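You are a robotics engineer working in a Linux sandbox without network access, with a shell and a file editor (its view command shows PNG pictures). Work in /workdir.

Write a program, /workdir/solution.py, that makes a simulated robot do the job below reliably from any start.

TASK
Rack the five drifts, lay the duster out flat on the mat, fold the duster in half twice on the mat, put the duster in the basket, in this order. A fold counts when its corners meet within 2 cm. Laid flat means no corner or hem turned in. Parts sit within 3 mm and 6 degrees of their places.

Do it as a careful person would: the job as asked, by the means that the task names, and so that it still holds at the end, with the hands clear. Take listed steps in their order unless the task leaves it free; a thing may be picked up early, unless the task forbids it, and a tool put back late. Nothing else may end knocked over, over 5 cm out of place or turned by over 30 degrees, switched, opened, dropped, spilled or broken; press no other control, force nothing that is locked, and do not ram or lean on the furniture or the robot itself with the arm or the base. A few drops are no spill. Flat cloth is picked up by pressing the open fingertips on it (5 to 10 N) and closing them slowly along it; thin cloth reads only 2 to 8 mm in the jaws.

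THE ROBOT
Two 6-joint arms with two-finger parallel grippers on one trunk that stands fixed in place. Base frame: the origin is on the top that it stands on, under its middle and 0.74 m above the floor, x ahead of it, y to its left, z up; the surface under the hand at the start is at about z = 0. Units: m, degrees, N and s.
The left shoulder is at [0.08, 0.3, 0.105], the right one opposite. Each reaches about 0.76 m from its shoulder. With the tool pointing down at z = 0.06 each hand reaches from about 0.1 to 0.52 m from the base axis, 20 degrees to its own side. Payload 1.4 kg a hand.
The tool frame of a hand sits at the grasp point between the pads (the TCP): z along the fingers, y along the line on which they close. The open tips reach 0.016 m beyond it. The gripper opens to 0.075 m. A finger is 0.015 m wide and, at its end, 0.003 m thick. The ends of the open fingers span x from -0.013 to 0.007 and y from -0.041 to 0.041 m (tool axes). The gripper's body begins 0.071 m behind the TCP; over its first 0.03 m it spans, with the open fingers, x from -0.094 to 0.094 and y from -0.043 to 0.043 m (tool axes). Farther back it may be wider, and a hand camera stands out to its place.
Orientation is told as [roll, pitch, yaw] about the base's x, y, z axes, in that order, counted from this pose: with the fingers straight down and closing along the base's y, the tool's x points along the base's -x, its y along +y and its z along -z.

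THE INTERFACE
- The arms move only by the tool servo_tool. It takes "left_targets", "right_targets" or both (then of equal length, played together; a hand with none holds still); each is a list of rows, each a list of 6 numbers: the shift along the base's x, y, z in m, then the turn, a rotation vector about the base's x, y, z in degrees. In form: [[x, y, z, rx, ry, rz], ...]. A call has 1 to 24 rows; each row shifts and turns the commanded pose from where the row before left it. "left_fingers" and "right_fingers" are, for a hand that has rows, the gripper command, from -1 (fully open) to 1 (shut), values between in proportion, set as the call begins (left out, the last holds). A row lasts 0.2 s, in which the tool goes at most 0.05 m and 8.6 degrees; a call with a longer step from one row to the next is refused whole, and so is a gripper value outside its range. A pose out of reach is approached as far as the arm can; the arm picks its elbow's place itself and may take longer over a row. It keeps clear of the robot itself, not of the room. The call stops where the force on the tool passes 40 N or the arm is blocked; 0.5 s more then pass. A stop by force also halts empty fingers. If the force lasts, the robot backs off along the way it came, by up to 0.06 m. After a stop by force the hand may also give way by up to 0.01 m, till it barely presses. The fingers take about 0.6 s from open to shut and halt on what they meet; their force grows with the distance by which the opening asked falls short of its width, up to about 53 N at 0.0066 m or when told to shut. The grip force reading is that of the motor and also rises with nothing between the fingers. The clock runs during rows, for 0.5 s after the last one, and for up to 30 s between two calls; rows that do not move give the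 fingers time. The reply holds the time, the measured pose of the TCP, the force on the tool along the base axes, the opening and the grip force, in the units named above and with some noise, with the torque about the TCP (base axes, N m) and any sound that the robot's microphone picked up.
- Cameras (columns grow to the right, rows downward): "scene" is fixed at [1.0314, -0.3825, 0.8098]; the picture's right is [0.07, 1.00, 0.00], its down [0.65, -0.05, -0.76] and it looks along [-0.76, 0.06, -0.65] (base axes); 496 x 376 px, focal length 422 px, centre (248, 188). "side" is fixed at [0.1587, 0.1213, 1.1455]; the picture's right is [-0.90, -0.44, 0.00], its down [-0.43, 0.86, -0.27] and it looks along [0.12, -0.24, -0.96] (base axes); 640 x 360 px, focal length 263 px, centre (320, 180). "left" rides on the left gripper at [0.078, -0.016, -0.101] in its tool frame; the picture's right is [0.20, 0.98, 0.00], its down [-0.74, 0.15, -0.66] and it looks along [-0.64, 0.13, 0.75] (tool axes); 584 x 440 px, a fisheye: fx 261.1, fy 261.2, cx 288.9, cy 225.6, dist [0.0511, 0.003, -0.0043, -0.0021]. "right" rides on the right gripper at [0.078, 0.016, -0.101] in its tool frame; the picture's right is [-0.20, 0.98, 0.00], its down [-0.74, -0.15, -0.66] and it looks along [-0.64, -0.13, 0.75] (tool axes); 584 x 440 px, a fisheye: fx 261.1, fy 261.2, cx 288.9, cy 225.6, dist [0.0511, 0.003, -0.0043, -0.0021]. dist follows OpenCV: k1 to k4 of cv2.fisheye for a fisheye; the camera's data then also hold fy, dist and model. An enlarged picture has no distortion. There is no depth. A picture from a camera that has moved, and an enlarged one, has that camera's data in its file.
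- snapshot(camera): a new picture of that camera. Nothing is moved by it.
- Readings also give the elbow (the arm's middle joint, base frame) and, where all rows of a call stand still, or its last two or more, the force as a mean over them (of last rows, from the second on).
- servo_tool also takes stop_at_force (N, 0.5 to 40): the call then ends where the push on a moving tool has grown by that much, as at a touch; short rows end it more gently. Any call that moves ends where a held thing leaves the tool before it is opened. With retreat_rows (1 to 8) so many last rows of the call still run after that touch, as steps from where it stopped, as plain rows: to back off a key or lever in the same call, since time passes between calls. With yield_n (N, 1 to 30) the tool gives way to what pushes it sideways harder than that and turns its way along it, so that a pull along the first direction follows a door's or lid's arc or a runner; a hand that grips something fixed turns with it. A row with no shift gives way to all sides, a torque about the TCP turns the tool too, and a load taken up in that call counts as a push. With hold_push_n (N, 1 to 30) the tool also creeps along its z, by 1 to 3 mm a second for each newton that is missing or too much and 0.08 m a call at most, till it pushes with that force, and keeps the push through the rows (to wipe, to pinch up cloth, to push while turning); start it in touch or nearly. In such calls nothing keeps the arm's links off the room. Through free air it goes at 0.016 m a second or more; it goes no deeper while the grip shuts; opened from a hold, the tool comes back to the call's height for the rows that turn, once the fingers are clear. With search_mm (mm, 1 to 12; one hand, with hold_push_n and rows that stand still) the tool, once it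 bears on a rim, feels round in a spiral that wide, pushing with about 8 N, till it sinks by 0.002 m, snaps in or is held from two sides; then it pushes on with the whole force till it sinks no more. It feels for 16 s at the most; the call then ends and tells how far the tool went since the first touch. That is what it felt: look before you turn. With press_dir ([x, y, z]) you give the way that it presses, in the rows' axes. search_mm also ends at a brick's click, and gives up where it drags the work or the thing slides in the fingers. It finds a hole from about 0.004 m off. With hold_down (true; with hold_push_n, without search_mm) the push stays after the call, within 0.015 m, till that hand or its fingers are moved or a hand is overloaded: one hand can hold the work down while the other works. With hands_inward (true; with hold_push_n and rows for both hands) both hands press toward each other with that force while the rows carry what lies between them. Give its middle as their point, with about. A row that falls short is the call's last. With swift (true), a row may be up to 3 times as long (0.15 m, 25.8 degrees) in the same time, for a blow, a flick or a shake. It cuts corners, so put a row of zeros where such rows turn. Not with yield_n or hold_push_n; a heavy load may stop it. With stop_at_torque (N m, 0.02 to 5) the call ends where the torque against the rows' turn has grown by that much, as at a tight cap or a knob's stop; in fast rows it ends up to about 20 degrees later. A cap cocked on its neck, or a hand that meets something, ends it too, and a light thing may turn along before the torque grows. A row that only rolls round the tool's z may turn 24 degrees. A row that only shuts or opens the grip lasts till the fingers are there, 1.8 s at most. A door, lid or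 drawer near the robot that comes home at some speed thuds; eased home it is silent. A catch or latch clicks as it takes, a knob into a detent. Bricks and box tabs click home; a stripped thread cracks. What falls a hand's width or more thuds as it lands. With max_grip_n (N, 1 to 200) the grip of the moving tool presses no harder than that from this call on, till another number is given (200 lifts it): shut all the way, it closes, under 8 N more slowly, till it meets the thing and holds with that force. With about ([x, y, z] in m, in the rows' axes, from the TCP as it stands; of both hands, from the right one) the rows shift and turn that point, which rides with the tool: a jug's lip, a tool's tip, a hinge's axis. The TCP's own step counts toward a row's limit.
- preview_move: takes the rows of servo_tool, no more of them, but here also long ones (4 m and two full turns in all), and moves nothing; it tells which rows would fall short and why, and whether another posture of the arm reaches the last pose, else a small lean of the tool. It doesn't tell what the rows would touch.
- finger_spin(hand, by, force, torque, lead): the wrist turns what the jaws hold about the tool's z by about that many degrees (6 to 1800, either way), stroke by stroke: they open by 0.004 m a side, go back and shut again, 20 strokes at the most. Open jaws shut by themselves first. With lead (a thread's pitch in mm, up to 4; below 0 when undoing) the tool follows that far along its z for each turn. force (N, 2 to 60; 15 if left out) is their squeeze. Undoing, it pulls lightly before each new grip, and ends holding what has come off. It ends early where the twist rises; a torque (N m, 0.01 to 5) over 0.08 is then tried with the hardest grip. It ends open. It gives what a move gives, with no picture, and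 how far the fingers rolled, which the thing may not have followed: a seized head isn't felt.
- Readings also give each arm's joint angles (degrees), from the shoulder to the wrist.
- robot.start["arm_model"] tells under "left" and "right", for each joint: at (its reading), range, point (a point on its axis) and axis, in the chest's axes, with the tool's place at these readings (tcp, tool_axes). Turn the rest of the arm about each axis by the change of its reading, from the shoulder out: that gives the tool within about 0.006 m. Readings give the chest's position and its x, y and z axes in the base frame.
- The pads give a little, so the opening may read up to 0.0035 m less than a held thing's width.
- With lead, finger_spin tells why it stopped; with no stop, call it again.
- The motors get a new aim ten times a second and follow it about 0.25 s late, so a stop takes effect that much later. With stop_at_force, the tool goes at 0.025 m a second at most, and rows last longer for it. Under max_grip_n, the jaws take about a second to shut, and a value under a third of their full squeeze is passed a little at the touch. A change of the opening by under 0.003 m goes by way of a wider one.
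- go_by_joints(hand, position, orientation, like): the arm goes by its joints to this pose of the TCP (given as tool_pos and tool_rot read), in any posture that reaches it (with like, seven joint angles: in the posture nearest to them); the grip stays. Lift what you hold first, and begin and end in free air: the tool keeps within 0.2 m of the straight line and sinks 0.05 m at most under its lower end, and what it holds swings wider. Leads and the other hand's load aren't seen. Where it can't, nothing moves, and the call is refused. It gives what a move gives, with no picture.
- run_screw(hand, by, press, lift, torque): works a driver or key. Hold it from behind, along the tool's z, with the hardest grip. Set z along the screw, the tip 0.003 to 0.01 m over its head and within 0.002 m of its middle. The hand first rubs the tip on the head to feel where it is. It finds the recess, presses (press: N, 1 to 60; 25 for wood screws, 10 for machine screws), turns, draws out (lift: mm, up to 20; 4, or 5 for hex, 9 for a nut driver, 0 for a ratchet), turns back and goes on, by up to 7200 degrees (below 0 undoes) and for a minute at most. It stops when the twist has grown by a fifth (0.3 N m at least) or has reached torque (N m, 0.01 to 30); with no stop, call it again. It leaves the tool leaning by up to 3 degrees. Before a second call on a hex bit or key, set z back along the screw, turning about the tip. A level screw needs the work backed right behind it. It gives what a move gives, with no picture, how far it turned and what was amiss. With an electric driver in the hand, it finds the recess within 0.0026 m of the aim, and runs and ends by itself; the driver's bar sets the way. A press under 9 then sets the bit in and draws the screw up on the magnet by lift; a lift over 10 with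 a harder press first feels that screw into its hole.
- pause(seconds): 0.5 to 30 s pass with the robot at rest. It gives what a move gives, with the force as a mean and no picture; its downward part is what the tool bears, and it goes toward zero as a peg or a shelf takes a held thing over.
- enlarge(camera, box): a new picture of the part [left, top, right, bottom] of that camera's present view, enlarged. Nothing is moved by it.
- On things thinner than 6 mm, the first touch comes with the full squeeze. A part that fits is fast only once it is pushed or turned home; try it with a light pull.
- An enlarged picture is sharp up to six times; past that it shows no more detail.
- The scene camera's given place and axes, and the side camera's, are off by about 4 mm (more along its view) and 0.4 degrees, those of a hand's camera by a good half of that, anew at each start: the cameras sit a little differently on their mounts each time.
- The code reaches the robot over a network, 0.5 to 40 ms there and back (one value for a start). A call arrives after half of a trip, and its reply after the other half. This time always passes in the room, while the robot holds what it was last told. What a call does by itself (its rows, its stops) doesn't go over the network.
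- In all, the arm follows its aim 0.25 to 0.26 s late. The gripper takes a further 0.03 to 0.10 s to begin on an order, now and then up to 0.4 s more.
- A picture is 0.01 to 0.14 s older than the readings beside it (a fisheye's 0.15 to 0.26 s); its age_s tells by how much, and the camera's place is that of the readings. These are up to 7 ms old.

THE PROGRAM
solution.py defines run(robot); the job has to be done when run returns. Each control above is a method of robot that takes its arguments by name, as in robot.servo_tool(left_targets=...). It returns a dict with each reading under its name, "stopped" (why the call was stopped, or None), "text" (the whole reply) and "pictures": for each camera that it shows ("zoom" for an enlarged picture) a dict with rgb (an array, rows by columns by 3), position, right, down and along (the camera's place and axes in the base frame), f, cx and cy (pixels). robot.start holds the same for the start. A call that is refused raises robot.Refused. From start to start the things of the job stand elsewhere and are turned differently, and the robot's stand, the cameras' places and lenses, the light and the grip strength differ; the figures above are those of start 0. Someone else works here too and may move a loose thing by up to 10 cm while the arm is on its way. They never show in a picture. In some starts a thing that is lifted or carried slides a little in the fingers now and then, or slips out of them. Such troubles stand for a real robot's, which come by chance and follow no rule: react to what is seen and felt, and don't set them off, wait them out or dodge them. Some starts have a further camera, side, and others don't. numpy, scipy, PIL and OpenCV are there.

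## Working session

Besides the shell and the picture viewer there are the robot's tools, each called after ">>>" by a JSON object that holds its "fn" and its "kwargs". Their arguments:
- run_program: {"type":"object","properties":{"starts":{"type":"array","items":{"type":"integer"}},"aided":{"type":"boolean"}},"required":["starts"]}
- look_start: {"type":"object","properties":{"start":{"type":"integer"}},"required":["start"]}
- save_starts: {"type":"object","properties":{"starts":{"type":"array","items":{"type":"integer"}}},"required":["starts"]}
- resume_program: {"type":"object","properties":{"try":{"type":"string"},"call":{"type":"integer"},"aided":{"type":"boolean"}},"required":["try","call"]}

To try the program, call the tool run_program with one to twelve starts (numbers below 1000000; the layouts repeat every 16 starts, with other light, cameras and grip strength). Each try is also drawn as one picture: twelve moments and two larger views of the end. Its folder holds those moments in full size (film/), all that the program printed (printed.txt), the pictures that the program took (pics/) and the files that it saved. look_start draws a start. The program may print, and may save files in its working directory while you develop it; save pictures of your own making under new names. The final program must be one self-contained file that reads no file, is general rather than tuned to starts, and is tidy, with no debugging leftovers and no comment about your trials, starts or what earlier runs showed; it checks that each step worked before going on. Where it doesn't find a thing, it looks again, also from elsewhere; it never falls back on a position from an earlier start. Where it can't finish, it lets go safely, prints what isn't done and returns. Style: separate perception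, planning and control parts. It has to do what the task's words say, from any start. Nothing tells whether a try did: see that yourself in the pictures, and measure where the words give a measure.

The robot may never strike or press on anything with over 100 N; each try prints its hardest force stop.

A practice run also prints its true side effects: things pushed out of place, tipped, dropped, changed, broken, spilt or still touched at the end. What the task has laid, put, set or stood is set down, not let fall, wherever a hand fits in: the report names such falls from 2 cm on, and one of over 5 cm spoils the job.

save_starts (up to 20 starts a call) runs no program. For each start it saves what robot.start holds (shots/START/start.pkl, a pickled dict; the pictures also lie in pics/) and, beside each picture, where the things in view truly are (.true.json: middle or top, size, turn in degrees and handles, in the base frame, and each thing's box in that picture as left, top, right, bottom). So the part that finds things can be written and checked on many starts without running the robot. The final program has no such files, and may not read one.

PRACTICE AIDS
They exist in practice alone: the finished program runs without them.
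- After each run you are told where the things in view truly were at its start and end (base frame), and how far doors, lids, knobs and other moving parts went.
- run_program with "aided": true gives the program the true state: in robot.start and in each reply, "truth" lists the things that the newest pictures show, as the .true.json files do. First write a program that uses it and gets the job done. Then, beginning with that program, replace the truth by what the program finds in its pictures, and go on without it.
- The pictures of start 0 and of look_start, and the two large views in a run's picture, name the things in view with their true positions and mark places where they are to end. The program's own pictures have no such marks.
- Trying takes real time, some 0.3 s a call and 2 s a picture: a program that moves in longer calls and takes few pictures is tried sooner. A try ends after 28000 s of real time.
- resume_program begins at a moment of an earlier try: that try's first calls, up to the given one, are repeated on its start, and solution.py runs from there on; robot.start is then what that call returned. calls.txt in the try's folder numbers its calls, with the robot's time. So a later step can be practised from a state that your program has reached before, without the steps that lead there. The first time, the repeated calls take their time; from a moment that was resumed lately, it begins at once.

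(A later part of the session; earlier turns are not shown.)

```bash
cd /workdir; cat src/82_duster.py; cat src/90_run.py
```

```text
# ======================================================================================
# The job: the duster
# ======================================================================================

PINCH_PUSH = {"hold_push_n": 8, "press_dir": [0, 0, -1]}
STROKE_PUSH = {"hold_push_n": 6, "press_dir": [0, 0, -1]}
STROKE_STOOP = 1.5
CARRY = 0.14
MOST_ATTEMPTS, MOST_MOVES, MOST_LAYINGS = 8, 24, 5


class Dusting:
    """Lays the duster flat on the mat, folds it twice and puts it in the basket."""

    def __init__(self, rig, mat, rack):
        self.rig, self.mat, self.rack = rig, mat, rack
        self.random = np.random.default_rng(0)
        self.views, self.basket = [], None
        self.holding, self.history = set(), ["start"]

    def run(self):
        for _ in range(MOST_ATTEMPTS):
            try:
                self.stow(self.fold_again(self.fold(self.flatten())))
                return
            except Mishap as mishap:
                print(f"The duster: {mishap}.")
                self.free_hands()
        raise GiveUp("the duster would not stay folded")

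    # ---------------------------------------------------------------- looking

    def glance(self, level=CLOTH_LEVEL, reach=0.25):
        """The duster's outline as the cameras show it from where they are, or None."""
        middle = at_height(self.mat.frame.centre + [0.04, reach - 0.25], 0.0)
        self.views = [self.rig.look_closer(camera, middle, reach) for camera in self.rig.fixed]
        self.views += [self.rig.look(hand) for hand in HANDS if self.rig.pose(hand).at(TIP)[2] > 0.06]
        return find_duster(self.views, self.mat, self.rack, level)

    def outline(self, level=CLOTH_LEVEL):
        return need(self.glance(level), "it was lost from sight")

    def survey(self, level=CLOTH_LEVEL):
        """Finds the basket and the duster's outline, with both hands out of the way."""
        rig = self.rig
        for left, right, reach in ((lookout(LEFT, self.mat), lookout(RIGHT, self.mat), 0.25),
                                   (overlooking(LEFT, 20), overlooking(RIGHT, 35), 0.42),
                                   (lookout(LEFT, self.mat), overlooking(RIGHT, -30), 0.42)):
            rig.withdraw({LEFT: left, RIGHT: right})
            outline = self.glance(level, reach)
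            self.basket = find_basket(self.views + list(map(rig.look, rig.fixed)), self.mat)
            if self.basket and outline and outline.tips and (reach > 0.25 or self.mat.beyond(outline.middle) < 0):
                return outline
        raise GiveUp("the duster was not found" if self.basket else "the basket was not found")

    def check_unmoved(self, outline):
        view = self.rig.look_closer(next(iter(self.rig.fixed)), at_height(outline.middle, 0.0), 0.28)
        need(not has_moved(self.views[0], view, self.mat), "it is not where it was")

    # ---------------------------------------------------------------- handling

    def holds(self, hand):
        return 0.0004 < self.rig.opening(hand) < 0.02

    def hover_over(self, poses, opening):
        need(self.rig.travel({hand: within_reach(hand, pose.moved(0.045 * UP)) for hand, pose in poses.items()}, opening), "the way was blocked")
        for hand in poses:
            self.rig.look(hand)

    def touch_down(self, poses, opening=None):
        self.rig.line(shifted(poses, 0.015 * UP), opening=opening)
        self.rig.settle(shifted(poses, 0.013 * UP), within=0.003, tries=2)
        need(self.rig.line(shifted(poses, -0.004 * UP), speed=CREEP, free=False), "the hand did not get down to it")

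    def shut_on_cloth(self, hands, shift=(0.0, 0.0)):
        """Presses the open fingertips down and shuts them along the cloth, while the hands shift by this much."""
        self.rig.hold(hands, rows=5, **PINCH_PUSH)
        self.rig.hold(hands, rows=6, opening=0.0, shift=shift, **PINCH_PUSH)
        self.holding.update(hands)
        self.lift(hands, 0.025, opening=0.0)

    def lift(self, hands, height, opening=None):
        goals = {hand: self.rig.pose(hand).moved(height * UP) for hand in hands}
        self.rig.line(goals, opening=opening)
        self.rig.settle(goals, within=0.012, tries=2)

    def pinch(self, grips, outline):
        """Takes hold of the cloth; a hand that misses tries once more, a little farther in."""
        self.hover_over({hand: grip.pose for hand, grip in grips.items()}, JAW_SPAN)
        self.check_unmoved(outline)
        for deeper in (0.0, 0.007):
            poses = {hand: grip.pose.moved(at_height(deeper * grip.tip.inward, 0.0)) for hand, grip in grips.items()}
            self.touch_down(poses, {hand: grips[hand].opening + deeper for hand in poses})
            self.shut_on_cloth(poses)
            grips = {hand: grip for hand, grip in grips.items() if not self.holds(hand)}
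            if not grips:
                return
        raise Mishap("the fingers missed it")

    def carry(self, *stretches):
        for stations in stretches:
            need(self.rig.line(*stations, speed=CARRY, opening=0.0), "the move was cut short")
            need(all(map(self.holds, self.holding)), "it slipped out of the fingers")

    def release(self, hands, opening=0.05):
        """Opens the fingers just above the cloth and draws them back."""
        rig = self.rig
        poses = {hand: rig.pose(hand) for hand in hands}
        rig.hold(poses, rows=2, opening={hand: min(opening, 0.016 / (abs(pose.axes[2, 1]) + 1e-3)) for hand, pose in poses.items()})
        back = {hand: pose.moved(0.01 * UP - 0.025 * pose.axes[:, 2]) for hand, pose in poses.items()}
        rig.line(back, shifted(back, 0.03 * UP), speed=2 * CREEP)
        self.holding -= set(poses)

    def free_hands(self):
        """Lowers whatever the hands still hold onto the mat and opens them."""
        rig = self.rig
        self.holding = set(filter(self.holds, self.holding))
        tips = {hand: rig.pose(hand).at(TIP) for hand in self.holding}
        if not tips:
            return
        middle = np.mean(list(tips.values()), axis=0)
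        if middle[2] > 0.07 or middle[0] > self.mat.table_rim - 0.05:
            for hand in set(HANDS) - self.holding:
                rig.travel({hand: lookout(hand, self.mat)}, opening=JAW_SPAN)
            above = shifted({hand: rig.pose(hand) for hand in tips}, max(0.12 - middle[2], 0.0) * UP)
            rig.line(above, shifted(above, at_height(flat_place(self.mat) + [0.03, 0.03] - middle[:2], 0.0)))
        for z, speed in ((0.05, SLOW), (0.025, CREEP)):
            rig.line({hand: set_lower(hand, rig.pose(hand), z) for hand in tips}, speed=speed)
        self.release(tips)

    def press(self, spots):
        poses = pressing({hand: at_height(spot, CLOTH_LEVEL) for hand, spot in spots.items()}, self.rig.poses())
        self.hover_over(poses, 0.01)
        self.touch_down(poses)
        self.rig.hold(poses, rows=6, **STROKE_PUSH)

    def pat(self, hand, spot):
        """Flattens what a pinch has raised."""
        self.press({hand: spot})
        self.lift([hand], 0.05)

    def stroke(self, starts, ends):
        """Presses shut fingertips on the cloth and draws it along the mat, each hand from its start to its end.

        The soft wrists lag behind; they catch up as the fingers are slowly taken off.
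        """
        rig = self.rig
        self.press(starts)
        goals = pressing({hand: rig.pose(hand).at(TIP) + at_height(ends[hand] - starts[hand], 0.0) for hand in starts}, rig.poses())
        paths = steered({hand: straight(hand, rig.pose(hand), goal, count=10) for hand, goal in goals.items()}, rig.poses())
        if rig.move({hand: [stooping(hand, pose, STROKE_STOOP) for pose in path] for hand, path in paths.items()}, 2 * CREEP, free=False, onward=True):
            rig.move({hand: [stooping(hand, path[-1], sign * STROKE_STOOP) for sign in (1, -1)] for hand, path in paths.items()},
                     CREEP / 6, free=False, onward=True)
        self.lift(starts, 0.05)

    def scoop(self, tip, outline):
        """Takes all the layers at a corner: one finger pins them, and the other turns the corner up against it."""
        self.hover_over({RIGHT: scooping(tip)}, JAW_SPAN)
        self.check_unmoved(outline)
        self.touch_down({RIGHT: scooping(tip)}, SCOOP_OPENING)
        self.shut_on_cloth([RIGHT], SCOOP_OPENING / 2 * tip.inward)
        need(self.holds(RIGHT), "the fingers missed its corner")

    # ---------------------------------------------------------------- the steps

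    def let_hang(self):
        """Lets the held hem fall open over the table's rim, provided that enough lies on the table to bear it."""
        self.release([RIGHT])
        self.rig.travel({RIGHT: lookout(RIGHT, self.mat)}, opening=JAW_SPAN)
        outline = self.glance()
        need(outline and outline.area * np.mean(outline.cells[:, 0] < self.mat.table_rim - 0.12) > 0.11, "too little of it lies on the table")
        self.release([LEFT])

    def flatten(self):
        """Moves the duster until it lies flat on the mat. Returns its outline."""
        history, passed_over = self.history, np.full(2, np.inf)
        for _ in range(MOST_MOVES):
            outline = self.survey()
            if is_spread(outline) and self.mat.beyond(outline.rim).max() < 0.016 + 0.007 * history[-3:].count("back"):
                return outline
            try:
                if is_to_be_drawn_back(outline, history, self.mat):
                    history.append("back")
                    self.stroke(*drawing_back(outline, self.mat))
                    continue
                move = (next_laying(outline, history, self.mat)
                        or drawing_out(tip_to_draw(outline, passed_over, self.mat, self.basket, self.random), self.mat))
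                history.append(move.kind)
                passed_over = move.grips[min(move.grips)].spot
                self.pinch(move.grips, outline)
                self.carry(*move.stretches)
                passed_over = self.rig.pose(min(move.grips)).at(TIP)[:2]
                if passed_over[0] > self.mat.table_rim:
                    self.let_hang()
                else:
                    self.release(move.grips)
            except Mishap as mishap:
                print(f"The duster: {mishap}.")
                self.free_hands()
        raise GiveUp("the duster would not lie flat")

    def fold(self, flat):
        """Folds the flat duster in half; the right hand keeps its hold on the crease. Returns the left open corner."""
        move = need(first_fold(flat, self.mat), "its middle was not found")
        self.history.append(move.kind)
        self.pinch(move.grips, flat)
        self.carry(*move.stretches)
        self.release([LEFT])
        self.rig.withdraw({LEFT: lookout(LEFT, self.mat)})
        ends = open_corners(self.outline())
        need(ends and all(length(shift) < 0.014 for _, shift in ends), "the first fold is not true")
        upper, shift = ends[1]
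        return upper.point + shift / 2

    def fold_again(self, corner):
        """Turns the right half over onto the left one, again and again until their corners meet. Returns the outline."""
        self.history.append("second fold")
        aim = corner.copy()
        for rise in [TURNING_OVER] + [RAISING] * (MOST_LAYINGS - 1):
            for stations in second_fold(rise, aim):
                self.carry(stations)
                self.rig.look(RIGHT)
                self.rig.settle(stations[-1], within=0.004, tries=1)
            outline = self.outline(FOLDED_LEVEL)
            miss = overshoot(outline, corner)
            if length(miss) < 0.01 and is_quartered(outline, 45):
                break
            aim -= np.clip(0.55 * miss, -0.025, 0.025)
        self.release([RIGHT], 0.02)
        self.pat(RIGHT, corner - 0.025)
        outline = self.survey(FOLDED_LEVEL)
        need(is_quartered(outline, 45), "the second fold is not true")
        return outline

    def stow(self, quartered):
        """Takes the folded duster by the corner where all its layers are joined, and tows it into the basket."""
        rig, corner = self.rig, quartered.outermost(225)
        self.scoop(Tip(corner, unit(quartered.middle - corner)), quartered)
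        rig.withdraw({LEFT: overlooking(LEFT, 45)})
        self.basket = need(find_basket(list(map(rig.look, (*rig.fixed, LEFT))), self.mat), "the basket was lost from sight")
        stations = stowing(rig.pose(RIGHT).at(TIP)[:2], bearing(corner - quartered.middle), self.basket)
        self.carry(stations)
        held = rig.pose(RIGHT).at(TIP)[:2]
        tail = unit(self.basket.frame.centre - held)
        self.release([RIGHT], 0.025)
        self.pat(RIGHT, held + 0.16 * tail)
        rig.withdraw({RIGHT: lookout(RIGHT, self.mat)})
        views = (rig.look_closer(camera, at_height(self.basket.frame.centre, 0.0), 0.17) for camera in (*rig.fixed, RIGHT))
        outlines = filter(None, (find_duster([view], self.mat, self.rack, FOLDED_LEVEL) for view in views))
        need(any(is_quartered(outline, bearing(tail)) and self.basket.beyond(outline.rim).max() < 0.005 for outline in outlines),
             "it does not lie folded in the basket")


# ======================================================================================
# The job as a whole
# ======================================================================================


def run(robot):
    rig, steps, undone = Rig(robot), [], ["racking the drifts", "folding the duster and putting it in the basket"]
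    try:
        rack = search_for(rig, Rack, FOOT[RIGHT] + [0.18, -0.3], 0.24, (-88, -40, -65))
        steps.append(Racking(rig, rack))
        steps[-1].run()
        undone.pop(0)
        steps.append(Dusting(rig, search_for(rig, Mat, FOOT[RIGHT] + [0.16, 0.05], 0.35, (-47, 0, 30)), rack))
        steps[-1].run()
        print("Done: the drifts are racked and the folded duster lies in the basket.")
    except (GiveUp, Mishap, robot.Refused) as trouble:
        print(f"Not done: {' and '.join(undone)} ({trouble}).")
        for step in steps[-1:]:
            step.free_hands()
```

```bash
cd /workdir; cat src/45_duster.py; cat src/70_control.py
```

```text
# ======================================================================================
# Perception: the duster
# ======================================================================================

DUSTER_SIDE = 0.31
CHECK = DUSTER_SIDE / 4
CLOTH_LEVEL, FOLDED_LEVEL = MAT_TOP + 0.002, MAT_TOP + 0.005
OUTLINE_EXCESS = 0.002
TIP_RADIUS = 0.035


def is_duster(rgb):
    return (yellowness(rgb) > 0.27) & (greenness(rgb) < 0.02)


def duster_mask(views, places, z, witnesses=1):
    """Where at level z enough views show the duster, and none shows the mat or the table."""
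    seen = bare = 0
    for view in views:
        rgb, shown = view.look_up(at_height(places, z))
        seen, bare = seen + (shown & is_duster(rgb)), bare + (shown & ~is_duster(rgb) & (rgb[..., 0] < 150))
    return (seen >= witnesses) & (bare == 0)


def red_lines(views, chart, level):
    """How strongly each cell of the chart shows a line of the duster's check; sharp and steep views count most."""
    points, total, weights = at_height(chart.places(), level + 0.002), 0.0, 1e-6
    for view in views:
        rgb, shown = view.look_up(points)
        cloth = 1.0 * ndimage.binary_erosion(shown & is_duster(rgb), iterations=2)
        fine, broad = (ndimage.gaussian_filter(cloth * greenness(rgb), blur) / (ndimage.gaussian_filter(cloth, blur) + 1e-6)
                       for blur in np.array([0.001, 0.005]) / chart.cell)
        pixels = np.abs(np.linalg.det(np.stack(np.gradient(view.project(points), chart.cell, axis=(0, 1)), axis=-1)))
        slant = length(points[..., :2] - view.position[:2]) / view.position[2]
        weight = cloth * pixels / (1 + pixels * (0.002 * slant) ** 2)
        total, weights = total + weight * (broad - fine), weights + weight
    return total / weights


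class Tip(NamedTuple):
    """A point where the outline sticks out. Cloth covers a quarter of a disc round a right-angled one."""
    point: np.ndarray
    inward: np.ndarray
    cover: float = 0.5
    rim_index: int = 0

    def deeper(self, depth):
        return self._replace(point=self.point + depth * self.inward)


class Crossing(NamedTuple):
    """Where two lines of the check cross, and the ways in which they run."""
    point: np.ndarray
    ways: np.ndarray

    @property
    def corner(self):
        """The corner that lies one square of the check farther on."""
        return Tip(self.point + CHECK * self.ways.sum(axis=0), -unit(self.ways.sum(axis=0)), 0.25)


class Outline:
    """The duster as seen from above."""

    def __init__(self, chart, mask, views, level):
        self.chart, self.mask, self.views, self.level = chart, mask, views, level
        self.cells = chart.places()[mask]
        self.middle = self.cells.mean(axis=0)
        self.area = len(self.cells) * (chart.cell / DUSTER_SIDE) ** 2
        pixels = max(cv2.findContours(mask.astype(np.uint8), cv2.RETR_EXTERNAL, cv2.CHAIN_APPROX_NONE)[0], key=len)[:, 0]
        self.rim = chart.place(pixels)
        disc = length(Chart.around(np.zeros(2), TIP_RADIUS, chart.cell).places()) < TIP_RADIUS
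        cover = read_at(mean_over(mask, disc), pixels) + np.linspace(0, 1e-5, len(pixels))
        sharpest = (cover == ndimage.minimum_filter1d(cover, int(0.07 / chart.cell), mode="wrap")) & (cover < 0.46)
        self.tips = [Tip(self.rim[i], self.inward_at(self.rim[i]), cover[i], i) for i in np.flatnonzero(sharpest)]

    def inward_at(self, point):
        return unit(self.cells[length(self.cells - point) < 1.3 * TIP_RADIUS].mean(axis=0) - point)

    def rim_between(self, first, second):
        """The shorter stretch of the rim from one tip to another."""
        steps = int(wrap(second.rim_index - first.rim_index, len(self.rim)))
        return self.rim.take(first.rim_index + np.sign(steps) * np.arange(abs(steps) + 1), axis=0, mode="wrap")

    def bend_between(self, first, second):
        """How far the rim strays from the straight line between two tips."""
        return np.abs((self.rim_between(first, second) - first.point) @ across(unit(second.point - first.point))).max()

    def outermost(self, outward):
        """The point of the rim that lies farthest towards this bearing, or one for each of many."""
        return self.rim[np.argmax(self.rim @ heading(outward).T, axis=0)]

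    def sides(self):
        """The width and the length of the smallest rectangle round the outline."""
        return np.sort(cv2.minAreaRect((1000 * self.rim).astype(np.float32))[1]) / 1000

    def tip_towards(self, outward):
        index = np.argmax(self.rim @ heading(outward))
        return min(self.tips, key=lambda tip: abs(wrap(tip.rim_index - index, len(self.rim))))

    def nearest_inside(self, point, depth):
        """The place nearest to a point among those that lie this deep within the outline."""
        depths = ndimage.distance_transform_edt(self.mask)[self.mask] * self.chart.cell
        return self.cells[np.argmin(length(self.cells - point) + 10 * np.maximum(depth - depths, 0.0))]

    def yaw(self):
        """How far the check is turned."""
        lines = red_lines(self.views, Chart.around(self.middle, 0.13, 0.001), self.level)
        slope = ndimage.gaussian_filter(lines, 1.5, order=(1, 0)) + 1j * ndimage.gaussian_filter(lines, 1.5, order=(0, 1))
        return np.angle(np.sum(slope ** 4 / (np.abs(slope) ** 2 + 1e-12)), deg=True) / 4

    def crossing_near(self, place, yaw):
        """The crossing of the check that lies nearest to a place, with its lines about along and across `yaw`; or None."""
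        chart, window = Chart.around(place, 0.09, 0.001), Chart.around(np.zeros(2), 0.04, 0.001).places()
        lines = np.minimum(red_lines(self.views, chart, self.level), 0.05)
        ways = heading(yaw + np.array([[0.0], [90.0]]) + np.arange(-24, 25))
        scores = np.array([[mean_over(lines, np.exp(-(window @ across(way) / 0.001) ** 2) * (length(window) < 0.04))
                            for way in fan] for fan in ways])
        near = np.abs(Frame(place, yaw).to_local(chart.places())).max(axis=-1) < CHECK / 2
        strength = near * np.sqrt(scores.max(axis=1).clip(0.0).prod(axis=0))
        row, col = np.unravel_index(strength.argmax(), strength.shape)
        if strength.max() < 0.01:
            return None
        return Crossing(chart.place([col, row]), np.array([fan[score[:, row, col].argmax()] for fan, score in zip(ways, scores)]))

    def corner_crossing(self, corner, outward):
        """The upper layer's last crossing before a corner of the outline that points to this bearing; or None."""
        return self.crossing_near(corner - 1.9 * CHECK * heading(outward), outward - 45)

    def extent(self, start, way):
        """How far the outline goes on from a place within it."""
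        cells = Frame(start, bearing(way)).to_local(self.cells)
        return np.sum((cells[:, 0] > 0) * np.maximum(1 - np.abs(cells[:, 1]) / 0.015, 0.0)) * self.chart.cell ** 2 / 0.015

    def margins(self, crossing):
        """How far lower layers stick out at the two hems that meet in the corner beyond this crossing."""
        return np.array([self.extent(crossing.point + CHECK / 2 * other, way) - CHECK - OUTLINE_EXCESS
                         for way, other in (crossing.ways, crossing.ways[::-1])]).clip(0.0)


def cloth_chart(mat):
    return Chart(mat.frame.centre - [0.27, 0.36], mat.frame.centre + [0.27, 0.62], 0.0015)


def find_duster(views, mat, rack, level=CLOTH_LEVEL):
    """The duster's outline in these views, or None."""
    chart = cloth_chart(mat)
    places = chart.places()
    mask = duster_mask(views, places, level)
    for z in (0.012, 0.02):
        mask |= duster_mask(views, places, z, witnesses=3)
    mask &= (rack.beyond(places) > 0.012) & (places[..., 0] < mat.table_rim)
    mask = ndimage.binary_opening(ndimage.binary_fill_holes(ndimage.binary_closing(mask, iterations=2)))
    labels, count = ndimage.label(mask)
    sizes = np.bincount(labels[mask], minlength=1)
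    return Outline(chart, labels == sizes.argmax(), views, level) if sizes.max() * chart.cell ** 2 > 0.004 else None


def has_moved(before, after, mat):
    """Whether the duster has left one place for another between two views of a fixed camera."""
    places = at_height(cloth_chart(mat).places()[::2, ::2], CLOTH_LEVEL)
    (then, shown_then), (now, shown_now) = before.look_up(places), after.look_up(places)
    change = (shown_then & shown_now) * (1 * is_duster(now) - is_duster(then))
    return all(ndimage.binary_erosion(change == sign).sum() > 25 for sign in (-1, 1))


def is_spread(outline):
    """Whether the outline is the full square, with no corner or hem missing."""
    corners = outline.outermost(outline.yaw() + np.arange(45, 360, 90))
    return (outline.area > 1.015 and length(corners - np.roll(corners, 1, axis=0)).min() > 0.3
            and length(corners[:2] - corners[2:]).min() > 0.43)


def open_corners(outline):
    """For both ends of a halved duster: the upper corner, and how far beyond it the lower one is seen to lie; or None."""
    yaw = outline.yaw()
    right, left = (outline.crossing_near(outline.middle + CHECK * heading(yaw + 2 * side), yaw + side - 45) for side in (-45, 45))
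    if not (right and left and 0.42 < outline.area < 0.62):
        return None
    (right_side, right_hem), (left_hem, left_side) = outline.margins(right), outline.margins(left)
    aside = (left_side - right_side) * heading(yaw + 90)
    return [(right.corner, right_hem * heading(yaw) + aside), (left.corner, left_hem * heading(yaw) + aside)]


def overshoot(outline, corner):
    """How far the upper half of a duster folded twice reaches past this open corner of the lower half.

    The check tells it best; where the upper half is rumpled, the place of the crease does.
    """
    by_crease = 2 * (outline.outermost(-45)[1] - corner[1] + OUTLINE_EXCESS) + DUSTER_SIDE
    crossing = outline.crossing_near(corner - CHECK, 0.0)
    if crossing and abs(crossing.corner.point[1] - corner[1] - by_crease) < 0.025:
        return crossing.corner.point - corner
    return np.array([0.0, by_crease])


def is_quartered(outline, open_bearing):
    """Whether the outline is a square of half the side, with the upper layer reaching into its open corner."""
    corner = outline.outermost(open_bearing)
    crossing = outline.crossing_near(outline.middle, bearing(corner - outline.middle) - 45)
    return crossing and length(crossing.corner.point - corner) < 0.016 and outline.sides()[1] < 0.177 and outline.area > 0.23


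# ======================================================================================
# Control
# ======================================================================================

FAST, SLOW, CREEP = 0.2, 0.1, 0.03
TRAVEL_HEIGHT = 0.1
MOST_SHORTFALL = 0.02
JOINT_LAG = np.array([0.35, 1.15, 1.15, 1.1, 0.8, 0.8])


class Arm:
    """One arm: what it reads, where it truly is, and how far each joint's command leads its reading."""

    def __init__(self, hand, reply):
        self.hand = hand
        self.error = ArmError(hand)
        self.lag = JOINT_LAG.copy()
        self.lead = np.zeros(6)
        self.free = True
        self.take_readings(reply)

    def take_readings(self, reply):
        axes = Rotation.from_euler("xyz", reply[f"{self.hand}_tool_rot"], degrees=True).as_matrix() @ FINGERS_DOWN
        self.read = Pose(np.array(reply[f"{self.hand}_tool_pos"]), axes)
        self.angles = joint_angles(self.hand, self.read)
        self.opening = reply[f"{self.hand}_grip_width"]

    @property
    def pose(self):
        return self.read.changed(self.error.of_tool(self.read))

    def angles_for(self, pose):
        """What the joints read when the tool truly is at this pose."""
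        read = pose
        for _ in range(3):
            read = pose.changed(-self.error.of_tool(read))
        return np.clip(joint_angles(self.hand, within_reach(self.hand, read, 3.0)), JOINT_LOW + 2, JOINT_HIGH - 3)

    def commands_for(self, course):
        """The joint commands, from the present one on, that lead the joints along a course in spite of friction."""
        lead, commands = np.clip(self.lead, -self.lag, self.lag), [self.angles + self.lead]
        for angles, change in zip(course, np.diff(course, axis=0, prepend=[self.angles])):
            lead = np.clip(lead + 60 * change * np.abs(change), -self.lag, self.lag)
            commands.append(np.clip(angles + lead, JOINT_LOW, JOINT_HIGH - 1))
        return np.array(commands)

    def note_move(self, reply, command, free):
        """Takes in the reply to a move that ended at this command. Moves through free air show how great the lags are."""
        before, lead_before = self.angles, self.lead
        self.take_readings(reply)
        self.error.forget_play(np.abs(self.angles - before))
        lead = np.zeros(6) if reply["stopped"] else command - self.angles
        if free and self.free:
            turned_back = (lead * lead_before < -0.2 * self.lag ** 2) & ((self.angles - before) * lead > 0.1 * self.lag)
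            self.lag = np.clip(self.lag + 0.4 * turned_back * (np.abs(lead) - self.lag), 0.6 * JOINT_LAG, 1.4 * JOINT_LAG)
        self.lead, self.free = np.clip(lead, -self.lag, self.lag) if free else lead, free


class Rig:
    """The robot, moved in true poses and giving pictures that are tied to the table."""

    def __init__(self, robot):
        self.robot = robot
        self.arms = {hand: Arm(hand, robot.start) for hand in HANDS}
        self.fixed = {name: View(picture) for name, picture in robot.start["pictures"].items() if name not in HANDS}
        self.slab = None

    def pose(self, hand):
        return self.arms[hand].pose

    def poses(self):
        return {hand: self.pose(hand) for hand in HANDS}

    def opening(self, hand):
        return self.arms[hand].opening

    def servo(self, rows, opening, **options):
        """Sends each hand's rows; `opening` is None, one width for all of these hands or a width for each."""
        for hand in rows:
            options[f"{hand}_targets"] = np.asarray(rows[hand], float).tolist()
            if opening is not None:
                width = opening[hand] if isinstance(opening, dict) else opening
                options[f"{hand}_fingers"] = float(np.clip(1 - 2 * width / JAW_SPAN, -1, 1))
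        return self.robot.servo_tool(**options)

    def move(self, paths, speed=FAST, opening=None, free=True, onward=False, **options):
        """Takes each hand through its poses, to end in free air or in touch. Returns whether the move ran to its end.

        A move `onward` begins at its first pose, which the hand was told before and may not have reached.
        """
        courses = {hand: np.array([self.arms[hand].angles, *map(self.arms[hand].angles_for, path)][onward:])
                   for hand, path in paths.items()}
        courses, now = timed(courses, speed), {hand: arm.read for hand, arm in self.arms.items()}
        room = gap_between_arms({**now, **{hand: tool_pose(hand, course) for hand, course in courses.items()}}).min()
        if room < min(ARM_SPARE / 3, gap_between_arms(now) - 0.005):
            return False
        commands = in_short_rows({hand: self.arms[hand].commands_for(course) for hand, course in courses.items()})
        done, rows, shortfall = 0, len(next(iter(commands.values()))) - 1, 0.0
        while done < rows:
            reply = self.servo({hand: rows_along(hand, angles[done:done + 25]) for hand, angles in commands.items()}, opening, **options)
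            short = re.search(r"out of reach.*?row (\d+).*?short by ([\d.]+) m", reply["text"])
            done = done + int(short[1]) if short else min(done + 24, rows)
            for hand, angles in commands.items():
                self.arms[hand].note_move(reply, angles[done], free and not short)
            shortfall += max(float(short[2]), 0.003) if short else 0.0
            if reply["stopped"] or shortfall > MOST_SHORTFALL:
                return False
        return True

    def line(self, *stations, speed=SLOW, **options):
        """Takes the hands straight from station to station, each a pose for every hand that moves."""
        now = self.poses()
        paths = {hand: straight(hand, now[hand], *(station[hand] for station in stations), count=2 + 6 // len(stations))
                 for hand in stations[0]}
        return self.move(steered(paths, now), speed, **options)

    def travel(self, goals, opening=None):
        """Takes the hands to their goals, over all that lies on the table."""
        def raised(poses):
            return {hand: within_reach(hand, pose.moved(max(TRAVEL_HEIGHT - pose.at(TIP)[2], 0.0) * UP))
                    for hand, pose in poses.items()}

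        now = self.poses()
        above_now, above_goals = raised({hand: now[hand] for hand in goals}), raised(goals)
        return all(self.move({hand: straight(hand, now[hand], above_now[hand], count=3) + path
                              + straight(hand, above_goals[hand], goals[hand], count=3)
                              for hand, path in paths.items()}, opening=opening)
                   for paths in swings({**now, **above_now}, above_goals))

    def withdraw(self, goals):
        """Takes the open hands to their goals; arms that are hemmed in first make room."""
        for _ in range(4):
            if self.travel(goals, JAW_SPAN):
                return
            for hand in goals:
                self.move({hand: [roomier(hand, self.poses())]}, SLOW)

    def settle(self, goals, within=0.002, tries=3):
        """Corrects what is left between the hands, in free air, and their goals."""
        for _ in range(tries):
            off = {hand: [goal] for hand, goal in goals.items() if length(goal.at(TIP) - self.pose(hand).at(TIP)) > within}
            if not off:
                break
            self.move(off, CREEP)

    def hold(self, hands, rows=1, opening=None, shift=(0.0, 0.0), **options):
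        """Keeps the hands' commands as they are, but for a level shift, for some rows, as for the fingers to move."""
        reply = self.servo({hand: np.tile([*shift, 0, 0, 0, 0], (rows, 1)) / rows for hand in hands}, opening, **options)
        for hand in hands:
            self.arms[hand].take_readings(reply)

    def tie_to(self, slab):
        """Has all further pictures tied to this slab, or to none."""
        self.slab = slab
        for arm in self.arms.values():
            arm.error.loosen()

    def view(self, camera, picture):
        view = View(picture)
        view.hide(TRUNK_PARTS)
        for hand, arm in self.arms.items():
            view.hide(arm_parts(hand, arm.read if hand == camera else arm.pose, arm.opening, hand != camera))
        if camera in HANDS:
            self.arms[camera].error.learn(view, self.arms[camera].read, self.slab)
        elif self.slab:
            tie(view, self.slab, view.position, np.zeros(6), np.diag(np.repeat([0.008, 1.1], 3) ** 2))
        return view

    def look(self, camera):
        return self.view(camera, self.robot.snapshot(camera=camera)["pictures"][camera])

    def look_closer(self, camera, point, radius):
        """An enlarged view of what lies within `radius` of a point."""
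        whole = self.look(camera) if camera in HANDS else self.fixed[camera]
        size = np.array(whole.clear.shape[::-1])
        pixels = whole.project(point + at_height(radius * heading(np.arange(0, 360, 30)), 0.0))
        half = min((np.ptp(pixels, axis=0) / size).max(), 1.0) * size / 2
        middle = np.clip((pixels.min(axis=0) + pixels.max(axis=0)) / 2, half, size - half)
        box = np.append(middle - half, middle + half).round().astype(int).tolist()
        return self.view(camera, self.robot.enlarge(camera=camera, box=box)["pictures"]["zoom"])


def rows_along(hand, angles):
    return tool_pose(hand, angles[:-1]).step_to(tool_pose(hand, angles[1:]))


def in_short_rows(commands):
    """Each hand's joint commands, with more put in wherever a row would be too long for the robot."""
    rows = np.array([rows_along(hand, angles) for hand, angles in commands.items()])
    pieces = 1 + np.maximum(length(rows[..., :3]) / 0.049, length(rows[..., 3:]) / 8.4).max(axis=0).astype(int)
    return {hand: np.vstack([angles[:1], *(np.linspace(a, b, n + 1)[1:] for a, b, n in zip(angles, angles[1:], pieces))])
            for hand, angles in commands.items()}
```

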